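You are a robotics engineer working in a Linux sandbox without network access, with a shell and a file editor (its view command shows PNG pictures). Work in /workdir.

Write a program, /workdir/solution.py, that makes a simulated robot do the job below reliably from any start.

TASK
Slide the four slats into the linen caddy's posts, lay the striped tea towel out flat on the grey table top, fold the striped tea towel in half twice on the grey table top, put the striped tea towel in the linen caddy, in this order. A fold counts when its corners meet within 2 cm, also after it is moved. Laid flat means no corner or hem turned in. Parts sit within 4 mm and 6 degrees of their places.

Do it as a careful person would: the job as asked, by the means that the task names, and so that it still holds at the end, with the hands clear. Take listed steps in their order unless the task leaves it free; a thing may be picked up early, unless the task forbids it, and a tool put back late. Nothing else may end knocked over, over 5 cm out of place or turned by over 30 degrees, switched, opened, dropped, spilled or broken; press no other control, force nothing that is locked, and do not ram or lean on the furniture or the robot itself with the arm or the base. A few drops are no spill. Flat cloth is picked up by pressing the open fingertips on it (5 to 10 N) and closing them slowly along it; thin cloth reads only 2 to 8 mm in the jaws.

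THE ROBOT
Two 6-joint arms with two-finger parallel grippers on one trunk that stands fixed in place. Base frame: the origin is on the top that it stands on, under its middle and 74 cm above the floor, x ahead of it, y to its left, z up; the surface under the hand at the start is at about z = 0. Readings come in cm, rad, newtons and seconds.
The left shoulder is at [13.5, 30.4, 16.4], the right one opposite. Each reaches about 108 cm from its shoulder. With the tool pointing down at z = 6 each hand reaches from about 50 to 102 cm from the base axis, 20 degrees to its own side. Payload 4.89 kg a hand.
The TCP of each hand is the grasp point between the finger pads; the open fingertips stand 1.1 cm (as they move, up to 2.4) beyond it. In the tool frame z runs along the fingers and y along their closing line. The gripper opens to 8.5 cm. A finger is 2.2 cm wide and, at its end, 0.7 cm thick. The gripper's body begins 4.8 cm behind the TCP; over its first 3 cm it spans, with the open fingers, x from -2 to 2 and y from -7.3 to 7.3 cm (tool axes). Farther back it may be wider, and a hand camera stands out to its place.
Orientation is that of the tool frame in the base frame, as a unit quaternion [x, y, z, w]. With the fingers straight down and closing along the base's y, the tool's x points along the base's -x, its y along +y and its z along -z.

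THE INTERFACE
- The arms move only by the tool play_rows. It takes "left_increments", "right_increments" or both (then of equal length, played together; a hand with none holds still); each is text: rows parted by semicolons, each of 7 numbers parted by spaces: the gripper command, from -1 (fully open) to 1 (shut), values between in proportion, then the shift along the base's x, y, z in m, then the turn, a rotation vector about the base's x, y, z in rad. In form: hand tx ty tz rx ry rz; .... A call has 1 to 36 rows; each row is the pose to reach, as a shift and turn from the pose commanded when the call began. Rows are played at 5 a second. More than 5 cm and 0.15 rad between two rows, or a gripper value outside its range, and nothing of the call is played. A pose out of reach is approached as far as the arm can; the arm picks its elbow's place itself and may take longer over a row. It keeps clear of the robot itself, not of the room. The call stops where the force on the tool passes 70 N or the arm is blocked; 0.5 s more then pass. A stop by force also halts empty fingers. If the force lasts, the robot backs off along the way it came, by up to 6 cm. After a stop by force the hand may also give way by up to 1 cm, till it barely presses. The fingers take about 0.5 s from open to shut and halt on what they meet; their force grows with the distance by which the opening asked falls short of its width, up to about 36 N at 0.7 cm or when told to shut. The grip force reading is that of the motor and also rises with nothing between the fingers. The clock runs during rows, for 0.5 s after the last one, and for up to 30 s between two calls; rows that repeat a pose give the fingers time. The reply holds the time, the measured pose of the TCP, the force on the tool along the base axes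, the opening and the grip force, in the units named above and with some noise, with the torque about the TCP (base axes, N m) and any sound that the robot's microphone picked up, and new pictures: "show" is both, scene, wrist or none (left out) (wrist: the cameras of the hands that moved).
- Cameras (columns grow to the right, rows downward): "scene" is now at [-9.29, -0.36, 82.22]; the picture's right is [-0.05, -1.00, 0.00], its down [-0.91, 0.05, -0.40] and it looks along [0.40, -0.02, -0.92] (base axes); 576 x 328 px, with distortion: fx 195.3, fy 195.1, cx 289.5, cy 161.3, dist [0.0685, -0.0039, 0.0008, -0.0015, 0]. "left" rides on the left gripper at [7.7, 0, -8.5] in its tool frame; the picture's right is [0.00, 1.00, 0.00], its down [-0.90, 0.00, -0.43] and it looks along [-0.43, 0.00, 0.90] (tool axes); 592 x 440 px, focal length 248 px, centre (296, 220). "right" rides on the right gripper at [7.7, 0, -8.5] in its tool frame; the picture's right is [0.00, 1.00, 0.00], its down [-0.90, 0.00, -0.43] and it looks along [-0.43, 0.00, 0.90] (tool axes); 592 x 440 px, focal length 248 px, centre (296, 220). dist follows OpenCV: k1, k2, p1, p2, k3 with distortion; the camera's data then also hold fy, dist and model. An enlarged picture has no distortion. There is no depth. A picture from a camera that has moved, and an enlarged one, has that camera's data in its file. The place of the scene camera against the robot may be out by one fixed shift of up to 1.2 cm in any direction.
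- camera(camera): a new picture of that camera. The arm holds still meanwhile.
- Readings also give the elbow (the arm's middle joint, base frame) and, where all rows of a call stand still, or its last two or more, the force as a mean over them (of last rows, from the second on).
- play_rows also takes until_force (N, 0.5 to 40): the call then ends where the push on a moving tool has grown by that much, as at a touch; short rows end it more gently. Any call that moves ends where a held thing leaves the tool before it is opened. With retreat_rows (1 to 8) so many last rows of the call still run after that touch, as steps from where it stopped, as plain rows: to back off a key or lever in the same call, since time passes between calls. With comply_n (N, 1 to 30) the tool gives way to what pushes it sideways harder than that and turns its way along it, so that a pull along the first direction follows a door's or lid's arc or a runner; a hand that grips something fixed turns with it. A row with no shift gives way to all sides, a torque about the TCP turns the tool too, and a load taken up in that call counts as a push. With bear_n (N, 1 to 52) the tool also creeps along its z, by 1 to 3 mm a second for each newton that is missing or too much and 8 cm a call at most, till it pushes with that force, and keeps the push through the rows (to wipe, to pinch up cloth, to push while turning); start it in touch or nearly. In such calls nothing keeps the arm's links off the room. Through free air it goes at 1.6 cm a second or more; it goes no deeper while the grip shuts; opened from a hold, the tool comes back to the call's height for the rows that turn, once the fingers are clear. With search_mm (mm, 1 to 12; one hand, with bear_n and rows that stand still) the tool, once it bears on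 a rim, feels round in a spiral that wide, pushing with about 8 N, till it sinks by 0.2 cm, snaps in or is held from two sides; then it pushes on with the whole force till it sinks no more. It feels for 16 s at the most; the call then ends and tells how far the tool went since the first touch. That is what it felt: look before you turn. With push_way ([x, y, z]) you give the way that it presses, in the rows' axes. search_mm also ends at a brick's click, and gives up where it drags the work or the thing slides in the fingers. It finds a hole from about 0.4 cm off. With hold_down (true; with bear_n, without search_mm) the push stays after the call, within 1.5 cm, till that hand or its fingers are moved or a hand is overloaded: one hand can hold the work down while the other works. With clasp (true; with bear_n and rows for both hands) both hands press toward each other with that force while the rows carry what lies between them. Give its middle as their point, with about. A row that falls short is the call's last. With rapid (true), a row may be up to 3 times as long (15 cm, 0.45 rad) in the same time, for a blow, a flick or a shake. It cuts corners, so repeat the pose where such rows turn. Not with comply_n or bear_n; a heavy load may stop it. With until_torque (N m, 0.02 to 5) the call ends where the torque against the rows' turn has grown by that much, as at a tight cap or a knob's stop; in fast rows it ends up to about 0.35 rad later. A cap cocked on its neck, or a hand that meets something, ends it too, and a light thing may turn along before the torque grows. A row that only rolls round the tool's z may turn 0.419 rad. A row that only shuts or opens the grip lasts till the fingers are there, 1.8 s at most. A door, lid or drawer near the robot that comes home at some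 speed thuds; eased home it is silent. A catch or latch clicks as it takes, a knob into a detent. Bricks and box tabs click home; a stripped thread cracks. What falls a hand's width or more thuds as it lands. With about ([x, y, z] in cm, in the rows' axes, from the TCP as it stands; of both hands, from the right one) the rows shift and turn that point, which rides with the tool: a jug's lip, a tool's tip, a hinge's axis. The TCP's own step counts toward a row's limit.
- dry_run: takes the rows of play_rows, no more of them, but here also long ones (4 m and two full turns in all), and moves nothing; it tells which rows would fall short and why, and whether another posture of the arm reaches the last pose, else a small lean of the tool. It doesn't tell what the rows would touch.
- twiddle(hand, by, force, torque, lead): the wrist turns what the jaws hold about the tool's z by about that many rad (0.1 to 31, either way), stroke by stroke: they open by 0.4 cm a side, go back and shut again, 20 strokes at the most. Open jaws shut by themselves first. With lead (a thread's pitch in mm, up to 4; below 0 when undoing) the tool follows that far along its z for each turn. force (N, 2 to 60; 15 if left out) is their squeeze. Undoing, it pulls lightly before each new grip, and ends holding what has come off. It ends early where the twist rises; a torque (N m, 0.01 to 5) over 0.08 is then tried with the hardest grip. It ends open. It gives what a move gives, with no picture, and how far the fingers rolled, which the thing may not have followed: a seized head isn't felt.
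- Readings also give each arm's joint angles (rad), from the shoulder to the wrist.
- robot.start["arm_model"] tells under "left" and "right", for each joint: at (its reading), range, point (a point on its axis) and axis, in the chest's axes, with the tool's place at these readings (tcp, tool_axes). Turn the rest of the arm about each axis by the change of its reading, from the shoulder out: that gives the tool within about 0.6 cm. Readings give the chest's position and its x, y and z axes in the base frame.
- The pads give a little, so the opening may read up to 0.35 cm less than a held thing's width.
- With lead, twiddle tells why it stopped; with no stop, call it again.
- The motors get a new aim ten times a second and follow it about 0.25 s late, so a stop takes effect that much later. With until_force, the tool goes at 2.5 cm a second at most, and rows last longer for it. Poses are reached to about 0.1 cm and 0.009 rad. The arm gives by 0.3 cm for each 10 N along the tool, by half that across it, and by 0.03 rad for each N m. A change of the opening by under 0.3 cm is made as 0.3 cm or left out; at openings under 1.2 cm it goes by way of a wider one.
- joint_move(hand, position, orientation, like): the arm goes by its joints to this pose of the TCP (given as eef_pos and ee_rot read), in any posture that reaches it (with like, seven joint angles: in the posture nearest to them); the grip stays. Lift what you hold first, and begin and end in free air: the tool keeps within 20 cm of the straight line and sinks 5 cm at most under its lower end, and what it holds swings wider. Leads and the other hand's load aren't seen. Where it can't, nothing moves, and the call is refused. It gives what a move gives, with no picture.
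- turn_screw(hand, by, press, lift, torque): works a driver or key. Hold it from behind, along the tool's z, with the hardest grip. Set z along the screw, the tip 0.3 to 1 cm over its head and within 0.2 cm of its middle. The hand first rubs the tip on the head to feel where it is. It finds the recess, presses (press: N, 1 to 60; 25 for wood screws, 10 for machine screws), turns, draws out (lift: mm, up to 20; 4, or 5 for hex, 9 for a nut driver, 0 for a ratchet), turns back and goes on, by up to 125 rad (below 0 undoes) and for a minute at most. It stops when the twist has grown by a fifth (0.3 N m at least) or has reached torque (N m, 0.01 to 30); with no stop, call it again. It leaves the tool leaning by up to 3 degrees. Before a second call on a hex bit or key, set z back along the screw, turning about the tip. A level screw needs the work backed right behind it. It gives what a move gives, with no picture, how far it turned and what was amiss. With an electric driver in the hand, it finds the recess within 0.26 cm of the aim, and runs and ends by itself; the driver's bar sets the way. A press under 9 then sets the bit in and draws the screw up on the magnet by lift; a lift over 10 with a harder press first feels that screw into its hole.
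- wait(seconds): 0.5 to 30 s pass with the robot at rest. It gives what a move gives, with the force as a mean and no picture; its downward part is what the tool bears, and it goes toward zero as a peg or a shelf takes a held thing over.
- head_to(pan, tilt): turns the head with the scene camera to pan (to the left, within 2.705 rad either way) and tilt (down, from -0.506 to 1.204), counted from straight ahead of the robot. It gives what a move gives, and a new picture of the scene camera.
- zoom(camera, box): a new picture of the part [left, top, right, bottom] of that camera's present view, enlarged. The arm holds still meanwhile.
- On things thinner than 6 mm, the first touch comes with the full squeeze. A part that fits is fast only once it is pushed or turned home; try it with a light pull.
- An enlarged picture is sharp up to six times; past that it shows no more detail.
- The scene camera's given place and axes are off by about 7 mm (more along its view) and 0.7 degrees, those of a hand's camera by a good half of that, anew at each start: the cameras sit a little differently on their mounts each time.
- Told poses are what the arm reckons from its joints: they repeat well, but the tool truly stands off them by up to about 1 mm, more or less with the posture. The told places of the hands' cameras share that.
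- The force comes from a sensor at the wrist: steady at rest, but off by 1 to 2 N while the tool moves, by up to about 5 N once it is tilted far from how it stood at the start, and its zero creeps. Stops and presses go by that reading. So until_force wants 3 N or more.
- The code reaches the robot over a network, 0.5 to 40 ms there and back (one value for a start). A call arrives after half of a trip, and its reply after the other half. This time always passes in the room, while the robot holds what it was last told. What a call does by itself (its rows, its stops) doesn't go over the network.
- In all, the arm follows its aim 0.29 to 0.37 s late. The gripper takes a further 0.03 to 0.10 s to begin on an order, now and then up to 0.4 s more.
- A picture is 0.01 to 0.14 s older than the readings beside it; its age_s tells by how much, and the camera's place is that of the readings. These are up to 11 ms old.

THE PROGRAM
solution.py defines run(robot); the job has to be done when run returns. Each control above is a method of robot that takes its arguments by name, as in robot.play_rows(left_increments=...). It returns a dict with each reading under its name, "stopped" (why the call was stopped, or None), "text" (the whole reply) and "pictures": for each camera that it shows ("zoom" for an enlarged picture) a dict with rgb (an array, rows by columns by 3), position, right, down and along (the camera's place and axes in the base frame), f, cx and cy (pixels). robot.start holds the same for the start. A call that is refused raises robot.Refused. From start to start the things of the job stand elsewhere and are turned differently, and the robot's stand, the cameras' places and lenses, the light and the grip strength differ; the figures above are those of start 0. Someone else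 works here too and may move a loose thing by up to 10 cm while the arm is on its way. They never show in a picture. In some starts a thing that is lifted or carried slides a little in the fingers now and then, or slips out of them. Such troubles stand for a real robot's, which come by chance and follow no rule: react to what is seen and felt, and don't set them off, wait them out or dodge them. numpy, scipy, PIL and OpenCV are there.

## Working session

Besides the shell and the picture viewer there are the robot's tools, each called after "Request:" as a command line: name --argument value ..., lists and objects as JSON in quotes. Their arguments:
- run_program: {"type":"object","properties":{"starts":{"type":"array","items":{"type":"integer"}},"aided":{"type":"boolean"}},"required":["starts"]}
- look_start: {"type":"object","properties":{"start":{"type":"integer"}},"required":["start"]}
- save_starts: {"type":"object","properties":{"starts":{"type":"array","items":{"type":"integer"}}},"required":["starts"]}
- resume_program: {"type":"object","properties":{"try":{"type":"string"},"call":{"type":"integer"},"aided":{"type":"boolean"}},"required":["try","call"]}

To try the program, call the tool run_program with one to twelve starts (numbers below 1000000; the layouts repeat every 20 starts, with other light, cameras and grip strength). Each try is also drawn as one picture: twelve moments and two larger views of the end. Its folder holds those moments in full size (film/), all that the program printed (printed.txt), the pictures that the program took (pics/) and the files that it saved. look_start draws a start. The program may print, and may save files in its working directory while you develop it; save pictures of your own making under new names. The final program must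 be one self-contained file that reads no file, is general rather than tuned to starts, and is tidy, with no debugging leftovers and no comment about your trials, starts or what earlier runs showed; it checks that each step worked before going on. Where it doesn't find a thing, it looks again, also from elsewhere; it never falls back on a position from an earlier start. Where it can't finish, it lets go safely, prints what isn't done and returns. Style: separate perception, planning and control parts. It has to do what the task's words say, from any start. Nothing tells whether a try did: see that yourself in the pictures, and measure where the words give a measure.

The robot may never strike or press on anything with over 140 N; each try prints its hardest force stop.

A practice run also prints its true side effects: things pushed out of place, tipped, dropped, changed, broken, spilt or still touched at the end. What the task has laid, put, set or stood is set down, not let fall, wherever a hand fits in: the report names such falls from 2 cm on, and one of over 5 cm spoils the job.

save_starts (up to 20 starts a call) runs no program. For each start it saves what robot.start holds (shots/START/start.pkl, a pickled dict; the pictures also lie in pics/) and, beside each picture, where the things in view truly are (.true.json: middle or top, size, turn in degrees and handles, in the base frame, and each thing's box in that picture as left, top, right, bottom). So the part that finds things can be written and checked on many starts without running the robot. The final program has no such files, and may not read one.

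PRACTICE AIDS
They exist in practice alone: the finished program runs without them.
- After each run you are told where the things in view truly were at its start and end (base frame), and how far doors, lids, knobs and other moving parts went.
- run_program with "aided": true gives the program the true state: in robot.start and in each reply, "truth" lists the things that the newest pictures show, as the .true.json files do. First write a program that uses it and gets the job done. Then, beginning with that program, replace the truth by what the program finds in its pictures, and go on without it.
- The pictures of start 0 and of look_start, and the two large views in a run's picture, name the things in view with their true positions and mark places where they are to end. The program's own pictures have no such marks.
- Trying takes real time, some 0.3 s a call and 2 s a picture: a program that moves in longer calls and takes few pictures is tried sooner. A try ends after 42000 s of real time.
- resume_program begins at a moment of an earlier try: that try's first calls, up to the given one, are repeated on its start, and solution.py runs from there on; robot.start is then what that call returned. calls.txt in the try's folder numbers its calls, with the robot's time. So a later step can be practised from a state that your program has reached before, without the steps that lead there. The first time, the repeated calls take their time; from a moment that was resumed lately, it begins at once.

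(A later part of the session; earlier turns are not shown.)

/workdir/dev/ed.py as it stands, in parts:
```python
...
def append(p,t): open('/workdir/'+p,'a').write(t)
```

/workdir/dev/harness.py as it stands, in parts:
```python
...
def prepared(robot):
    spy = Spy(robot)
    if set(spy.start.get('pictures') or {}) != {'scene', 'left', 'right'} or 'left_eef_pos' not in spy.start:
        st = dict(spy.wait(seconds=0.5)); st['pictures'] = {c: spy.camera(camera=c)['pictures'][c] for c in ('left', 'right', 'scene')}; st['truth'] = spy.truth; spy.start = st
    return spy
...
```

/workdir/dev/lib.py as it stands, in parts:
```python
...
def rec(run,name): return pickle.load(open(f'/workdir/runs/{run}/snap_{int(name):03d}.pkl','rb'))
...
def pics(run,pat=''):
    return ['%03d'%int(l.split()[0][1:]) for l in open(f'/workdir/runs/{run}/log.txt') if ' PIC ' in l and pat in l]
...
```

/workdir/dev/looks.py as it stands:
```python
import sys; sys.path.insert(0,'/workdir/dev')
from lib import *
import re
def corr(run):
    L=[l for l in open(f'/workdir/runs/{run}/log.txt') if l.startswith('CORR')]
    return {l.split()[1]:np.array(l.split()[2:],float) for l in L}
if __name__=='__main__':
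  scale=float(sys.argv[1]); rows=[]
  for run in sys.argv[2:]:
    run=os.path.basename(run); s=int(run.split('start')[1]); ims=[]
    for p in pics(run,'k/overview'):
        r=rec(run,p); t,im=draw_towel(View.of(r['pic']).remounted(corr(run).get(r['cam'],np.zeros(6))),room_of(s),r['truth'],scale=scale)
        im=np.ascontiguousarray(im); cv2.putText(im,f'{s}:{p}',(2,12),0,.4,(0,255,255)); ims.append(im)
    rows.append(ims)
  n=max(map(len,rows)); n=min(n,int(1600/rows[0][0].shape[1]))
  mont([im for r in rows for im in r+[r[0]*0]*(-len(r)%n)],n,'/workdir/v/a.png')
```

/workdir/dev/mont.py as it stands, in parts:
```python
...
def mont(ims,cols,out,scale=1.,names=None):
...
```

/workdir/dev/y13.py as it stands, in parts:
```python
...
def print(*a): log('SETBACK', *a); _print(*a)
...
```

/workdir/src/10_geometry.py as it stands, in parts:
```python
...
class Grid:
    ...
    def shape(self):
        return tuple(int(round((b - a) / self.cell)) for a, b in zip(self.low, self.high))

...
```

```bash
cd /workdir && grep -n "SETBACK\|STOP" runs/088_start216/log.txt | cut -c1-210 | head -24; awk 'NR>=95 && NR<=175' runs/088_start216/log.txt | sed 's/(\[\[32.4.*//; s/T\[[^]]*\]//g; s/| r .*//' | cut -c1-170
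```

```text
59:#57 t=81.2 ying/fit_next/advance/slide_in/find_grooves/push | l [45.37, -3.72, 10.22] y-0.3 F[-0.2, 0.2, -0.2] T[-0.04, -0.01, 0.01] op0.59 STOP stopped in row 6 (left hand): the force on the tool changed by
66:#64 t=91.0 t_all/keep_trying/fit_next/advance/slide_in/push | l [45.41, -3.69, 4.8] y-0.0 F[0.2, 0.5, 0.1] T[-0.04, 0.02, 0.03] op0.59 STOP stopped in row 13 (left hand): the force on the tool changed by as 
89:#87 t=123.0 t_all/keep_trying/fit_next/advance/slide_in/push | l [59.3, 7.09, 4.85] y-90.0 F[-0.1, 0.3, 1.6] T[0.04, 0.01, 0.06] op0.59 STOP stopped in row 13 (left hand): the force on the tool changed by as
103:#101 t=142.4 ng/fit_next/advance/slide_in/carry/move/complete | l [41.13, 20.21, 12.15] y-39.9 F[0.2, 0.7, 0.4] T[-0.09, 0.03, 0.01] op0.0 STOP stopped in row 10 (left hand): the held thing left the tool; t
104:SETBACK Setback: stopped in row 10 (left hand): the held thing left the tool; the commanded pose is now the measured one
125:SETBACK Setback: the slat is not in the fingers
145:#141 t=191.2 o/fit_all/keep_trying/fit_next/advance/pick/grip | l [44.75, 22.23, 4.73] y-18.3 F[1.0, 0.0, 1.2] T[-0.05, 0.05, 0.0] op0.0 STOP stopped in row 1 (left hand): the held thing left the tool; the 
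146:SETBACK Setback: the slat is not in the fingers
167:SETBACK Setback: the slat is not in the fingers
188:SETBACK Setback: the slat is not in the fingers
211:#204 t=268.5 ng/fit_next/advance/stand_up/carry/move/complete | l [45.65, 12.2, 11.68] y-7.4 F[1.7, 1.0, 0.3] T[-0.08, 0.18, -0.13] op0.0 STOP stopped in row 11 (left hand): the held thing left the tool; th
212:SETBACK Setback: stopped in row 11 (left hand): the held thing left the tool; the commanded pose is now the measured one
232:#224 t=292.3 o/fit_all/keep_trying/fit_next/advance/pick/grip | l [45.06, 11.56, 3.7] y-13.0 F[0.4, 0.7, 1.3] T[-0.12, 0.03, 0.0] op0.0 STOP stopped in row 1 (left hand): the held thing left the tool; the c
233:SETBACK Setback: the slat is not in the fingers
253:#244 t=316.5 o/fit_all/keep_trying/fit_next/advance/pick/grip | l [45.85, 14.41, 3.7] y-13.0 F[0.0, 0.2, 1.6] T[-0.04, 0.0, -0.01] op0.0 STOP stopped in row 1 (left hand): the held thing left the tool; the 
254:SETBACK Setback: the slat is not in the fingers
275:SETBACK Setback: the slat is not in the fingers
295:#284 t=364.6 o/fit_all/keep_trying/fit_next/advance/pick/grip | l [47.21, 18.36, 3.71] y-9.2 F[0.8, 0.3, 1.0] T[-0.07, 0.07, 0.0] op0.0 STOP stopped in row 1 (left hand): the held thing left the tool; the c
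296:SETBACK Setback: the slat is not in the fingers
315:#303 t=387.0 all/keep_trying/fit_next/advance/draw_clear/push | l [47.41, 21.12, 3.53] y-1.4 F[0.1, 0.6, 1.3] T[-0.08, 0.04, 0.01] op0.52 STOP stopped in row 12 (left hand): the force on the tool changed by
336:#324 t=413.8 all/keep_trying/fit_next/advance/draw_clear/push | l [47.45, 21.4, 2.98] y-0.5 F[0.1, 0.5, 0.8] T[-0.07, 0.01, 0.01] op0.55 STOP stopped in row 12 (left hand): the force on the tool changed by 
357:#345 t=441.1 o/fit_all/keep_trying/fit_next/advance/pick/push | l [53.45, 23.09, 3.37] y5.2 F[0.4, 0.7, 0.9] T[-0.07, 0.04, 0.0] op6.14 STOP stopped in row 10 (left hand): the force on the tool changed by a
358:SETBACK Setback: the fingers don't get round the slat
377:#364 t=462.5 o/fit_all/keep_trying/fit_next/advance/pick/push | l [53.55, 23.1, 3.36] y5.2 F[0.2, 0.5, 1.6] T[-0.04, 0.02, 0.02] op6.14 STOP stopped in row 10 (left hand): the force on the tool changed by a
#93 PIC left keep_trying/fit_next/take_stock/check_slats/look 
#94 t=132.9 g/fit_next/advance/approach/travel/move/complete | l [46.4, 30.75, 16.91] y-0.3 F[0.5, 0.5, 0.4]  op2.18 
#95 PIC left t_all/keep_trying/fit_next/advance/approach/look 
#96 t=134.3 /keep_trying/fit_next/advance/pick/move/complete | l [46.55, 30.43, 9.35] y-0.3 F[0.1, 0.4, 1.0]  op2.18 
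#97 t=136.9 o/fit_all/keep_trying/fit_next/advance/pick/push | l [46.53, 30.45, 4.88] y-0.3 F[0.0, 0.6, 0.7]  op2.18 
#98 t=138.0 o/fit_all/keep_trying/fit_next/advance/pick/grip | l [46.53, 30.45, 4.89] y-0.3 F[0.0, 0.6, 2.0]  op0.59 
#99 t=138.8 trying/fit_next/advance/pick/carry/move/complete | l [46.55, 30.47, 6.37] y-0.3 F[-0.1, 0.8, -0.4]  op0.59 
#100 t=140.1 trying/fit_next/advance/pick/carry/move/complete | l [46.54, 30.47, 12.15] y-0.3 F[-0.1, 0.5, -0.2]  op0.59 
#101 t=142.4 ng/fit_next/advance/slide_in/carry/move/complete | l [41.13, 20.21, 12.15] y-39.9 F[0.2, 0.7, 0.4]  op0.0 STOP stopped in row 10 (left hand): the held thing 
SETBACK Setback: stopped in row 10 (left hand): the held thing left the tool; the commanded pose is now the measured one
#102 t=143.4 go/fit_all/keep_trying/let_go/grip | l [41.12, 20.2, 12.15] y-39.9 F[0.1, 0.8, 0.1]  op2.18 
#103 t=144.7 go/fit_all/keep_trying/let_go/move/complete | l [41.05, 20.21, 20.18] y-39.9 F[0.4, 0.6, -0.2]  op2.18 
#104 t=147.1 eck_slats/measure/view_from/travel/move/complete | l [50.22, 12.14, 31.73] y-0.3 F[-0.1, 0.7, -0.3]  op2.18 
#105 t=148.2 xt/take_stock/check_slats/measure/view_from/rest | l [50.22, 12.16, 31.72] y-0.3 F[-0.1, 0.4, -0.1]  op2.18 
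#106 PIC left xt/take_stock/check_slats/measure/view_from/look 
#107 PIC left keep_trying/fit_next/take_stock/check_slats/look 
#108 t=150.7 ake_stock/inspect/view_from/travel/move/complete | l [33.28, 3.3, 32.72] y-39.9 F[0.5, 0.5, -0.1]  op2.18 
#109 t=151.7 rying/fit_next/take_stock/inspect/view_from/rest | l [33.3, 3.31, 32.72] y-39.8 F[0.4, 0.7, 0.2]  op2.18 
#110 PIC left rying/fit_next/take_stock/inspect/view_from/look 
#111 t=153.8 ake_stock/inspect/view_from/travel/move/complete | l [44.8, 17.2, 32.71] y-39.9 F[0.1, 0.1, 0.0]  op2.18 
#112 t=154.8 rying/fit_next/take_stock/inspect/view_from/rest | l [44.79, 17.17, 32.71] y-39.9 F[0.2, 0.1, -0.1]  op2.18 
#113 PIC left rying/fit_next/take_stock/inspect/view_from/look 
#114 t=156.9 ake_stock/inspect/view_from/travel/move/complete | l [56.37, 30.92, 32.74] y-39.9 F[0.0, 0.5, 0.2]  op2.18 
#115 t=158.0 rying/fit_next/take_stock/inspect/view_from/rest | l [56.33, 30.92, 32.75] y-39.9 F[0.0, 0.4, 0.3]  op2.18 
#116 PIC left rying/fit_next/take_stock/inspect/view_from/look 
#117 t=161.0 g/fit_next/advance/approach/travel/move/complete | l [44.11, 21.07, 16.03] y-18.7 F[0.9, 0.4, 0.1]  op6.07 
#118 PIC left t_all/keep_trying/fit_next/advance/approach/look 
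#119 t=162.3 /keep_trying/fit_next/advance/pick/move/complete | l [44.55, 20.9, 8.5] y-18.7 F[0.4, 0.5, 0.0]  op6.07 
#120 t=164.8 o/fit_all/keep_trying/fit_next/advance/pick/push | l [44.0, 21.05, 3.98] y-18.7 F[0.2, 0.6, 0.3]  op6.07 
#121 t=166.4 o/fit_all/keep_trying/fit_next/advance/pick/grip | l [44.23, 21.0, 4.71] y-18.7 F[-1.4, -1.1, 17.2]  op0.0 
SETBACK Setback: the slat is not in the fingers
#122 t=168.3 go/fit_all/keep_trying/let_go/grip | l [44.26, 21.0, 4.72] y-18.7 F[0.1, 0.7, 0.0]  op2.18 
#123 t=169.5 go/fit_all/keep_trying/let_go/move/complete | l [44.88, 20.82, 12.01] y-18.7 F[0.3, 0.7, -0.3]  op2.18 
#124 t=172.0 eck_slats/measure/view_from/travel/move/complete | l [50.22, 12.07, 31.7] y0.0 F[0.2, 0.7, -0.2]  op2.18 
#125 t=173.0 xt/take_stock/check_slats/measure/view_from/rest | l [50.24, 12.15, 31.77] y-0.1 F[0.2, 0.5, -0.2]  op2.18 
#126 PIC left xt/take_stock/check_slats/measure/view_from/look 
#127 PIC left keep_trying/fit_next/take_stock/check_slats/look 
#128 t=174.8 ake_stock/inspect/view_from/travel/move/complete | l [42.67, 2.53, 32.69] y-18.8 F[0.5, 0.5, -0.3]  op2.18 
#129 t=175.8 rying/fit_next/take_stock/inspect/view_from/rest | l [42.67, 2.56, 32.71] y-18.7 F[0.7, 0.5, 0.0]  op2.18 
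#130 PIC left rying/fit_next/take_stock/inspect/view_from/look 
#131 t=177.9 ake_stock/inspect/view_from/travel/move/complete | l [48.41, 19.61, 32.77] y-18.7 F[0.1, 0.0, 0.0]  op2.18 
#132 t=178.9 rying/fit_next/take_stock/inspect/view_from/rest | l [48.4, 19.61, 32.76] y-18.7 F[0.1, 0.0, 0.1]  op2.18 
#133 PIC left rying/fit_next/take_stock/inspect/view_from/look 
#134 t=181.0 ake_stock/inspect/view_from/travel/move/complete | l [54.13, 36.7, 32.73] y-18.8 F[0.3, 0.0, 0.0]  op2.18 
#135 t=182.1 rying/fit_next/take_stock/inspect/view_from/rest | l [54.12, 36.67, 32.73] y-18.7 F[0.4, 0.1, 0.1]  op2.18 
#136 PIC left rying/fit_next/take_stock/inspect/view_from/look 
#137 t=185.0 g/fit_next/advance/approach/travel/move/complete | l [44.59, 22.27, 16.07] y-18.1 F[0.7, 1.0, 0.5]  op6.07 
#138 PIC left t_all/keep_trying/fit_next/advance/approach/look 
#139 t=186.3 /keep_trying/fit_next/advance/pick/move/complete | l [45.05, 22.12, 8.52] y-18.1 F[0.1, 1.0, 0.6]  op6.07 
#140 t=188.8 o/fit_all/keep_trying/fit_next/advance/pick/push | l [44.53, 22.34, 4.04] y-18.1 F[0.1, 0.5, 0.3]  op6.07 
#141 t=191.2 o/fit_all/keep_trying/fit_next/advance/pick/grip | l [44.75, 22.23, 4.73] y-18.3 F[1.0, 0.0, 1.2]  op0.0 STOP stopped in row 1 (left hand): the held thing le
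SETBACK Setback: the slat is not in the fingers
#142 t=192.3 go/fit_all/keep_trying/let_go/grip | l [44.74, 22.24, 4.74] y-18.3 F[0.5, 0.5, 0.0]  op2.18 
#143 t=193.5 go/fit_all/keep_trying/let_go/move/complete | l [45.42, 22.05, 12.69] y-18.3 F[0.2, 0.4, 0.0]  op2.18 
#144 t=195.8 eck_slats/measure/view_from/travel/move/complete | l [50.24, 12.18, 31.66] y-0.1 F[0.6, 0.4, -0.1]  op2.18 
#145 t=196.8 xt/take_stock/check_slats/measure/view_from/rest | l [50.25, 12.21, 31.63] y-0.1 F[0.2, 0.5, -0.1]  op2.18 
#146 PIC left xt/take_stock/check_slats/measure/view_from/look 
#147 PIC left keep_trying/fit_next/take_stock/check_slats/look 
#148 t=198.5 ake_stock/inspect/view_from/travel/move/complete | l [43.29, 3.77, 32.67] y-18.3 F[0.6, 0.5, -0.2]  op2.18 
#149 t=199.6 rying/fit_next/take_stock/inspect/view_from/rest | l [43.33, 3.81, 32.66] y-18.2 F[0.8, 0.6, 0.0]  op2.18 
#150 PIC left rying/fit_next/take_stock/inspect/view_from/look 
#151 t=201.7 ake_stock/inspect/view_from/travel/move/complete | l [48.94, 20.92, 32.64] y-18.2 F[0.4, 0.4, 0.0]  op2.18 
#152 t=202.7 rying/fit_next/take_stock/inspect/view_from/rest | l [48.94, 20.89, 32.65] y-18.2 F[0.3, 0.4, -0.3]  op2.18 
#153 PIC left rying/fit_next/take_stock/inspect/view_from/look 
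#154 t=204.8 ake_stock/inspect/view_from/travel/move/complete | l [54.58, 38.05, 32.71] y-18.2 F[0.0, 0.3, 0.2]  op2.18 
#155 t=205.8 rying/fit_next/take_stock/inspect/view_from/rest | l [54.57, 38.02, 32.71] y-18.2 F[0.0, 0.2, -0.1]  op2.18 
#156 PIC left rying/fit_next/take_stock/inspect/view_from/look 
#157 t=208.8 g/fit_next/advance/approach/travel/move/complete | l [44.87, 22.93, 15.91] y-17.8 F[0.2, 1.0, -0.2]  op6.22 
#158 PIC left t_all/keep_trying/fit_next/advance/approach/look 
#159 t=210.1 /keep_trying/fit_next/advance/pick/move/complete | l [45.32, 22.79, 8.38] y-17.8 F[0.7, 0.6, 0.4]  op6.22 
#160 t=212.6 o/fit_all/keep_trying/fit_next/advance/pick/push | l [44.84, 22.96, 3.96] y-17.8 F[0.3, 0.6, 0.2]  op6.22 
#161 t=214.2 o/fit_all/keep_trying/fit_next/advance/pick/grip | l [45.05, 22.8, 4.66] y-18.0 F[2.0, -2.2, 17.6]  op0.0 
SETBACK Setback: the slat is not in the fingers
#162 t=215.7 go/fit_all/keep_trying/let_go/grip | l [45.05, 22.79, 4.65] y-18.0 F[0.8, 0.3, 0.2]  op2.18 
#163 t=217.0 go/fit_all/keep_trying/let_go/move/complete | l [45.71, 22.7, 11.94] y-18.0 F[0.1, 0.7, -0.4]  op2.18 
#164 t=219.4 eck_slats/measure/view_from/travel/move/complete | l [50.19, 12.15, 31.72] y0.1 F[0.2, 0.7, -0.3]  op2.18 
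#165 t=220.5 xt/take_stock/check_slats/measure/view_from/rest | l [50.19, 12.18, 31.7] y0.1 F[0.3, 0.8, -0.3]  op2.18 
#166 PIC left xt/take_stock/check_slats/measure/view_from/look 
#167 PIC left keep_trying/fit_next/take_stock/check_slats/look 
#168 t=222.2 ake_stock/inspect/view_from/travel/move/complete | l [43.69, 4.36, 32.77] y-17.8 F[0.6, 0.3, 0.1]  op2.18 
#169 t=223.2 rying/fit_next/take_stock/inspect/view_from/rest | l [43.67, 4.41, 32.74] y-18.0 F[0.5, 0.5, 0.0]  op2.18 
```

View /workdir/runs/088_start216/film.png

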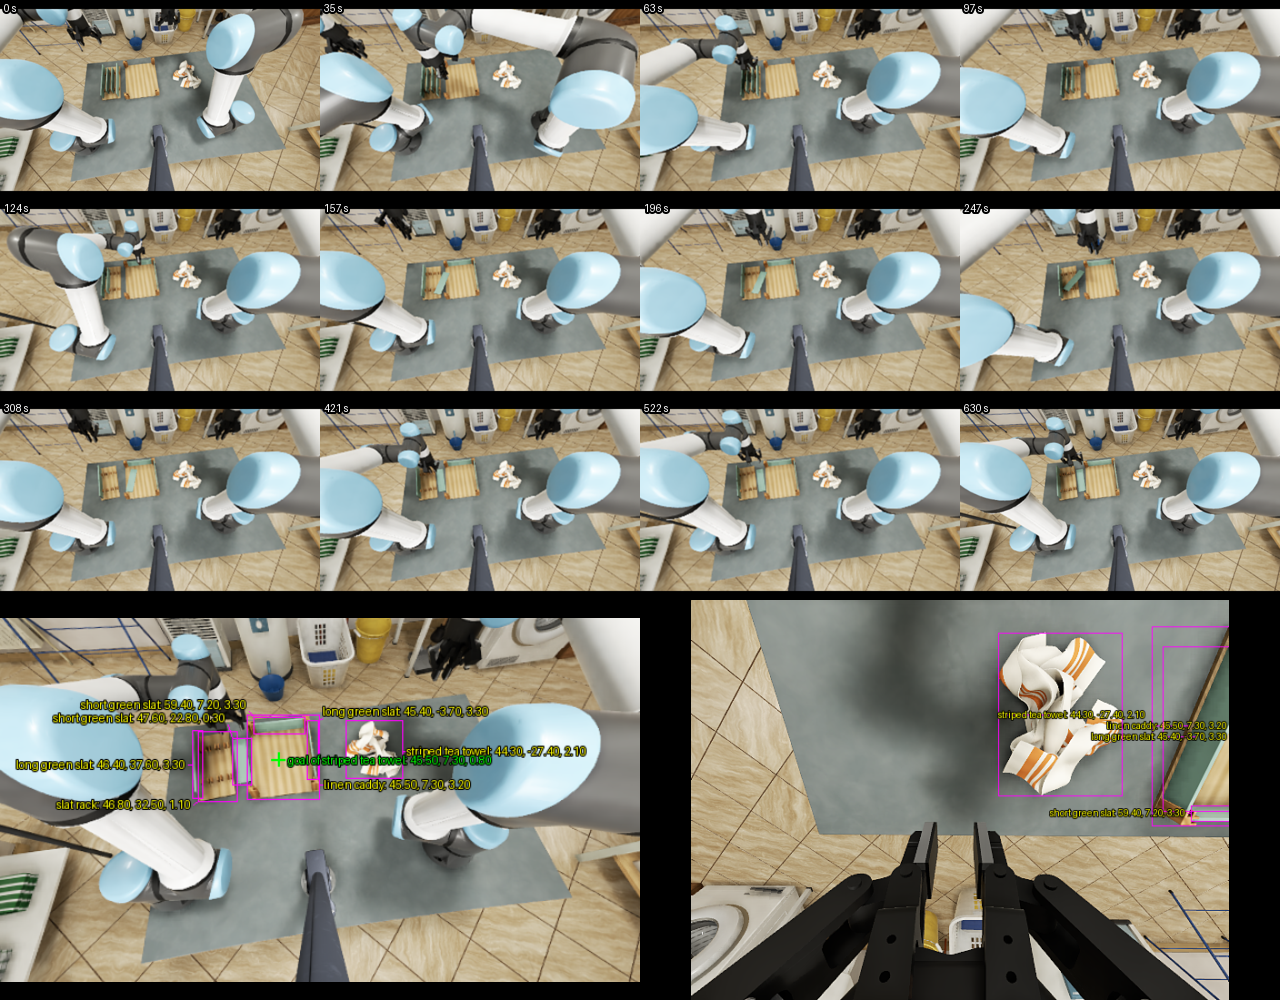

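```bash
cd /workdir/dev && cat > t67.py <<'E'
from looks import *
run='088_start216'
ps=pics(run,'approach/look'); print(ps)
ims=[]
for p in ps[2:14]:
    r=rec(run,p)
    T=[t for t in r['truth'] if 'slat' in t['name'] and 'rack' not in t['name']]
    if p==ps[3]: print([t for t in r['truth'] if 'rack' in t['name']]); print(T[2])
    t=T[2] if len(T)==4 else None
    print(p,np.round(r['last']['left_eef_pos'],2),[ {k:v for k,v in t.items() if k in('centre','yaw','size','tilt','up','axes')} for t in T if 'short' in t['name'] and t['centre'][0]<55])
    im=r['pic']['rgb'][...,::-1]; im=cv2.resize(im,(int(im.shape[1]*260/im.shape[0]),260)); im=np.ascontiguousarray(im); cv2.putText(im,p,(2,14),0,.5,(0,0,255)); ims.append(im)
ims=[cv2.resize(i,(350,260)) for i in ims]
mont(ims,4,'/workdir/v/a.png')
E
python3 t67.py; cd ..; grep "pick/push\|pick/grip\|stand_up\|draw_clear" runs/088_start216/log.txt | sed 's/T\[[^]]*\]//g; s/| r .*//' | cut -c1-150 | sed -n 7,45p
```

```text
['043', '072', '095', '118', '138', '158', '178', '198', '221', '241', '261', '281', '301', '322', '343', '362', '381', '400', '419', '438', '457', '474', '493', '512']
095 [46.4  30.75 16.91] [{'centre': [46.4, 30.8, 3.3], 'size': [19.9, 0.6, 5.0], 'yaw': 180.0, 'tilt': 0}]
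[{'name': 'slat rack', 'centre': [46.4, 28.9, 1.1], 'size': [12.5, 28.0, 2.2], 'yaw': 89.0, 'tilt': 0, 'foot_top_z': [0.0, 2.2]}]
{'name': 'short green slat', 'centre': [43.9, 21.4, 2.1], 'size': [19.9, 0.6, 5.0], 'yaw': 161.0, 'tilt': 90, 'foot_top_z': [0.8, 3.4]}
118 [44.11 21.07 16.03] [{'centre': [43.9, 21.4, 2.1], 'size': [19.9, 0.6, 5.0], 'yaw': 161.0, 'tilt': 90}]
138 [44.59 22.27 16.07] [{'centre': [44.5, 22.6, 2.1], 'size': [19.9, 0.6, 5.0], 'yaw': 162.0, 'tilt': 88}]
158 [44.87 22.93 15.91] [{'centre': [44.8, 23.2, 2.1], 'size': [19.9, 0.6, 5.0], 'yaw': 162.0, 'tilt': 88}]
178 [45.93 25.   15.76] [{'centre': [45.9, 25.3, 2.0], 'size': [19.9, 0.6, 5.0], 'yaw': 155.0, 'tilt': 87}]
198 [47.17 26.86 15.53] [{'centre': [47.2, 27.2, 1.8], 'size': [19.9, 0.6, 5.0], 'yaw': 146.0, 'tilt': 86}]
221 [44.93 11.61 15.17] [{'centre': [45.1, 11.8, 1.1], 'size': [19.9, 0.6, 5.0], 'yaw': 167.0, 'tilt': 90}]
241 [45.76 14.41 15.14] [{'centre': [45.8, 14.6, 1.1], 'size': [19.9, 0.6, 5.0], 'yaw': 167.0, 'tilt': 90}]
261 [46.69 17.42 15.08] [{'centre': [46.7, 17.6, 1.1], 'size': [19.9, 0.6, 5.0], 'yaw': 168.0, 'tilt': 90}]
281 [47.1  18.42 15.06] [{'centre': [47.1, 18.6, 1.1], 'size': [19.9, 0.6, 5.0], 'yaw': 171.0, 'tilt': 90}]
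301 [39.42 21.41 14.31] [{'centre': [47.5, 21.4, 0.7], 'size': [19.9, 0.6, 5.0], 'yaw': 179.0, 'tilt': 80}]
322 [55.49 21.32 13.96] [{'centre': [47.5, 21.6, 0.3], 'size': [19.9, 0.6, 5.0], 'yaw': 180.0, 'tilt': 90}]
#120 t=164.8 o/fit_all/keep_trying/fit_next/advance/pick/push | l [44.0, 21.05, 3.98] y-18.7 F[0.2, 0.6, 0.3]  op6.07 
#121 t=166.4 o/fit_all/keep_trying/fit_next/advance/pick/grip | l [44.23, 21.0, 4.71] y-18.7 F[-1.4, -1.1, 17.2]  op0.0 
#140 t=188.8 o/fit_all/keep_trying/fit_next/advance/pick/push | l [44.53, 22.34, 4.04] y-18.1 F[0.1, 0.5, 0.3]  op6.07 
#141 t=191.2 o/fit_all/keep_trying/fit_next/advance/pick/grip | l [44.75, 22.23, 4.73] y-18.3 F[1.0, 0.0, 1.2]  op0.0 STOP stopped in row 1 (left hand
#160 t=212.6 o/fit_all/keep_trying/fit_next/advance/pick/push | l [44.84, 22.96, 3.96] y-17.8 F[0.3, 0.6, 0.2]  op6.22 
#161 t=214.2 o/fit_all/keep_trying/fit_next/advance/pick/grip | l [45.05, 22.8, 4.66] y-18.0 F[2.0, -2.2, 17.6]  op0.0 
#180 t=236.8 o/fit_all/keep_trying/fit_next/advance/pick/push | l [45.95, 24.96, 3.81] y-25.3 F[0.3, 0.5, 0.3]  op6.22 
#181 t=238.4 o/fit_all/keep_trying/fit_next/advance/pick/grip | l [46.13, 24.96, 4.38] y-25.3 F[1.9, -0.5, 15.9]  op0.0 
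#200 t=262.0 o/fit_all/keep_trying/fit_next/advance/pick/push | l [47.16, 26.86, 3.47] y-34.6 F[0.1, 0.3, 0.8]  op6.22 
#201 t=263.6 o/fit_all/keep_trying/fit_next/advance/pick/grip | l [47.16, 26.86, 3.48] y-34.6 F[0.5, 0.7, 0.7]  op5.0 
#204 t=268.5 ng/fit_next/advance/stand_up/carry/move/complete | l [45.65, 12.2, 11.68] y-7.4 F[1.7, 1.0, 0.3]  op0.0 STOP stopped in row 11 (left hand
#223 t=290.6 o/fit_all/keep_trying/fit_next/advance/pick/push | l [44.99, 11.6, 3.14] y-13.0 F[0.4, 0.6, 0.3]  op6.07 
#224 t=292.3 o/fit_all/keep_trying/fit_next/advance/pick/grip | l [45.06, 11.56, 3.7] y-13.0 F[0.4, 0.7, 1.3]  op0.0 STOP stopped in row 1 (left hand)
#243 t=314.9 o/fit_all/keep_trying/fit_next/advance/pick/push | l [45.77, 14.41, 3.12] y-13.0 F[0.1, 0.4, 0.3]  op6.07 
#244 t=316.5 o/fit_all/keep_trying/fit_next/advance/pick/grip | l [45.85, 14.41, 3.7] y-13.0 F[0.0, 0.2, 1.6]  op0.0 STOP stopped in row 1 (left hand)
#263 t=338.6 o/fit_all/keep_trying/fit_next/advance/pick/push | l [46.67, 17.43, 3.07] y-11.7 F[0.5, 0.4, 0.3]  op6.07 
#264 t=340.2 o/fit_all/keep_trying/fit_next/advance/pick/grip | l [46.82, 17.49, 3.7] y-11.7 F[0.1, 2.1, 16.2]  op0.0 
#283 t=362.9 o/fit_all/keep_trying/fit_next/advance/pick/push | l [47.06, 18.45, 3.1] y-9.4 F[0.5, 0.2, 0.5]  op6.07 
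#284 t=364.6 o/fit_all/keep_trying/fit_next/advance/pick/grip | l [47.21, 18.36, 3.71] y-9.2 F[0.8, 0.3, 1.0]  op0.0 STOP stopped in row 1 (left hand)
#302 t=384.1 trying/fit_next/advance/draw_clear/move/complete | l [47.42, 21.15, 6.25] y-1.4 F[-0.2, 0.6, 0.2]  op0.52 
#303 t=387.0 all/keep_trying/fit_next/advance/draw_clear/push | l [47.41, 21.12, 3.53] y-1.4 F[0.1, 0.6, 1.3]  op0.52 STOP stopped in row 12 (left han
#304 t=387.9 /fit_next/advance/draw_clear/shift/move/complete | l [47.41, 21.12, 3.53] y-1.4 F[-0.7, 0.9, 3.6]  op0.52 
#305 t=390.7 all/keep_trying/fit_next/advance/draw_clear/push | l [47.51, 24.2, 3.39] y-1.4 F[0.4, 0.1, 0.2]  op0.52 
#306 t=391.8 _trying/fit_next/advance/draw_clear/release/grip | l [47.51, 24.2, 3.38] y-1.4 F[0.4, 0.4, 0.0]  op2.11 
#307 t=393.8 it_next/advance/draw_clear/release/move/complete | l [47.49, 24.17, 13.0] y-1.4 F[0.0, 0.8, 0.1]  op2.11 
#323 t=410.8 trying/fit_next/advance/draw_clear/move/complete | l [47.45, 21.39, 5.81] y-0.5 F[0.3, 0.7, 0.0]  op0.55 
#324 t=413.8 all/keep_trying/fit_next/advance/draw_clear/push | l [47.45, 21.4, 2.98] y-0.5 F[0.1, 0.5, 0.8]  op0.55 STOP stopped in row 12 (left hand
#325 t=414.6 /fit_next/advance/draw_clear/shift/move/complete | l [47.45, 21.39, 2.97] y-0.5 F[-0.6, 0.6, 2.6]  op0.55 
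#326 t=417.2 all/keep_trying/fit_next/advance/draw_clear/push | l [47.45, 24.36, 2.98] y-0.5 F[-0.9, -1.1, 3.3]  op0.55 
#327 t=419.1 _trying/fit_next/advance/draw_clear/release/grip | l [47.43, 24.33, 3.03] y-0.5 F[0.0, 0.5, -0.2]  op2.15 
#328 t=421.2 it_next/advance/draw_clear/release/move/complete | l [47.46, 24.36, 13.01] y-0.5 F[0.4, 0.8, -0.3]  op2.15 
#345 t=441.1 o/fit_all/keep_trying/fit_next/advance/pick/push | l [53.45, 23.09, 3.37] y5.2 F[0.4, 0.7, 0.9]  op6.14 STOP stopped in row 10 (left hand
#364 t=462.5 o/fit_all/keep_trying/fit_next/advance/pick/push | l [53.55, 23.1, 3.36] y5.2 F[0.2, 0.5, 1.6]  op6.14 STOP stopped in row 10 (left hand)
#383 t=483.7 o/fit_all/keep_trying/fit_next/advance/pick/push | l [53.62, 23.11, 3.36] y5.2 F[0.1, 0.4, 1.2]  op6.14 STOP stopped in row 9 (left hand)
#402 t=504.6 o/fit_all/keep_trying/fit_next/advance/pick/push | l [53.59, 23.12, 3.36] y5.2 F[0.6, 0.4, 1.4]  op6.14 STOP stopped in row 9 (left hand)
#421 t=525.6 o/fit_all/keep_trying/fit_next/advance/pick/push | l [53.51, 23.13, 3.35] y5.0 F[-0.1, 0.3, 1.5]  op6.14 STOP stopped in row 9 (left hand
#440 t=546.9 o/fit_all/keep_trying/fit_next/advance/pick/push | l [53.59, 23.18, 3.37] y5.2 F[-0.2, 0.2, 1.2]  op6.14 STOP stopped in row 10 (left han
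#476 t=585.3 o/fit_all/keep_trying/fit_next/advance/pick/push | l [53.53, 23.12, 3.36] y5.3 F[0.1, 0.2, 1.1]  op6.14 STOP stopped in row 9 (left hand)
#495 t=606.6 o/fit_all/keep_trying/fit_next/advance/pick/push | l [53.52, 23.16, 3.37] y5.0 F[0.3, 0.1, 0.9]  op6.14 STOP stopped in row 10 (left hand
```

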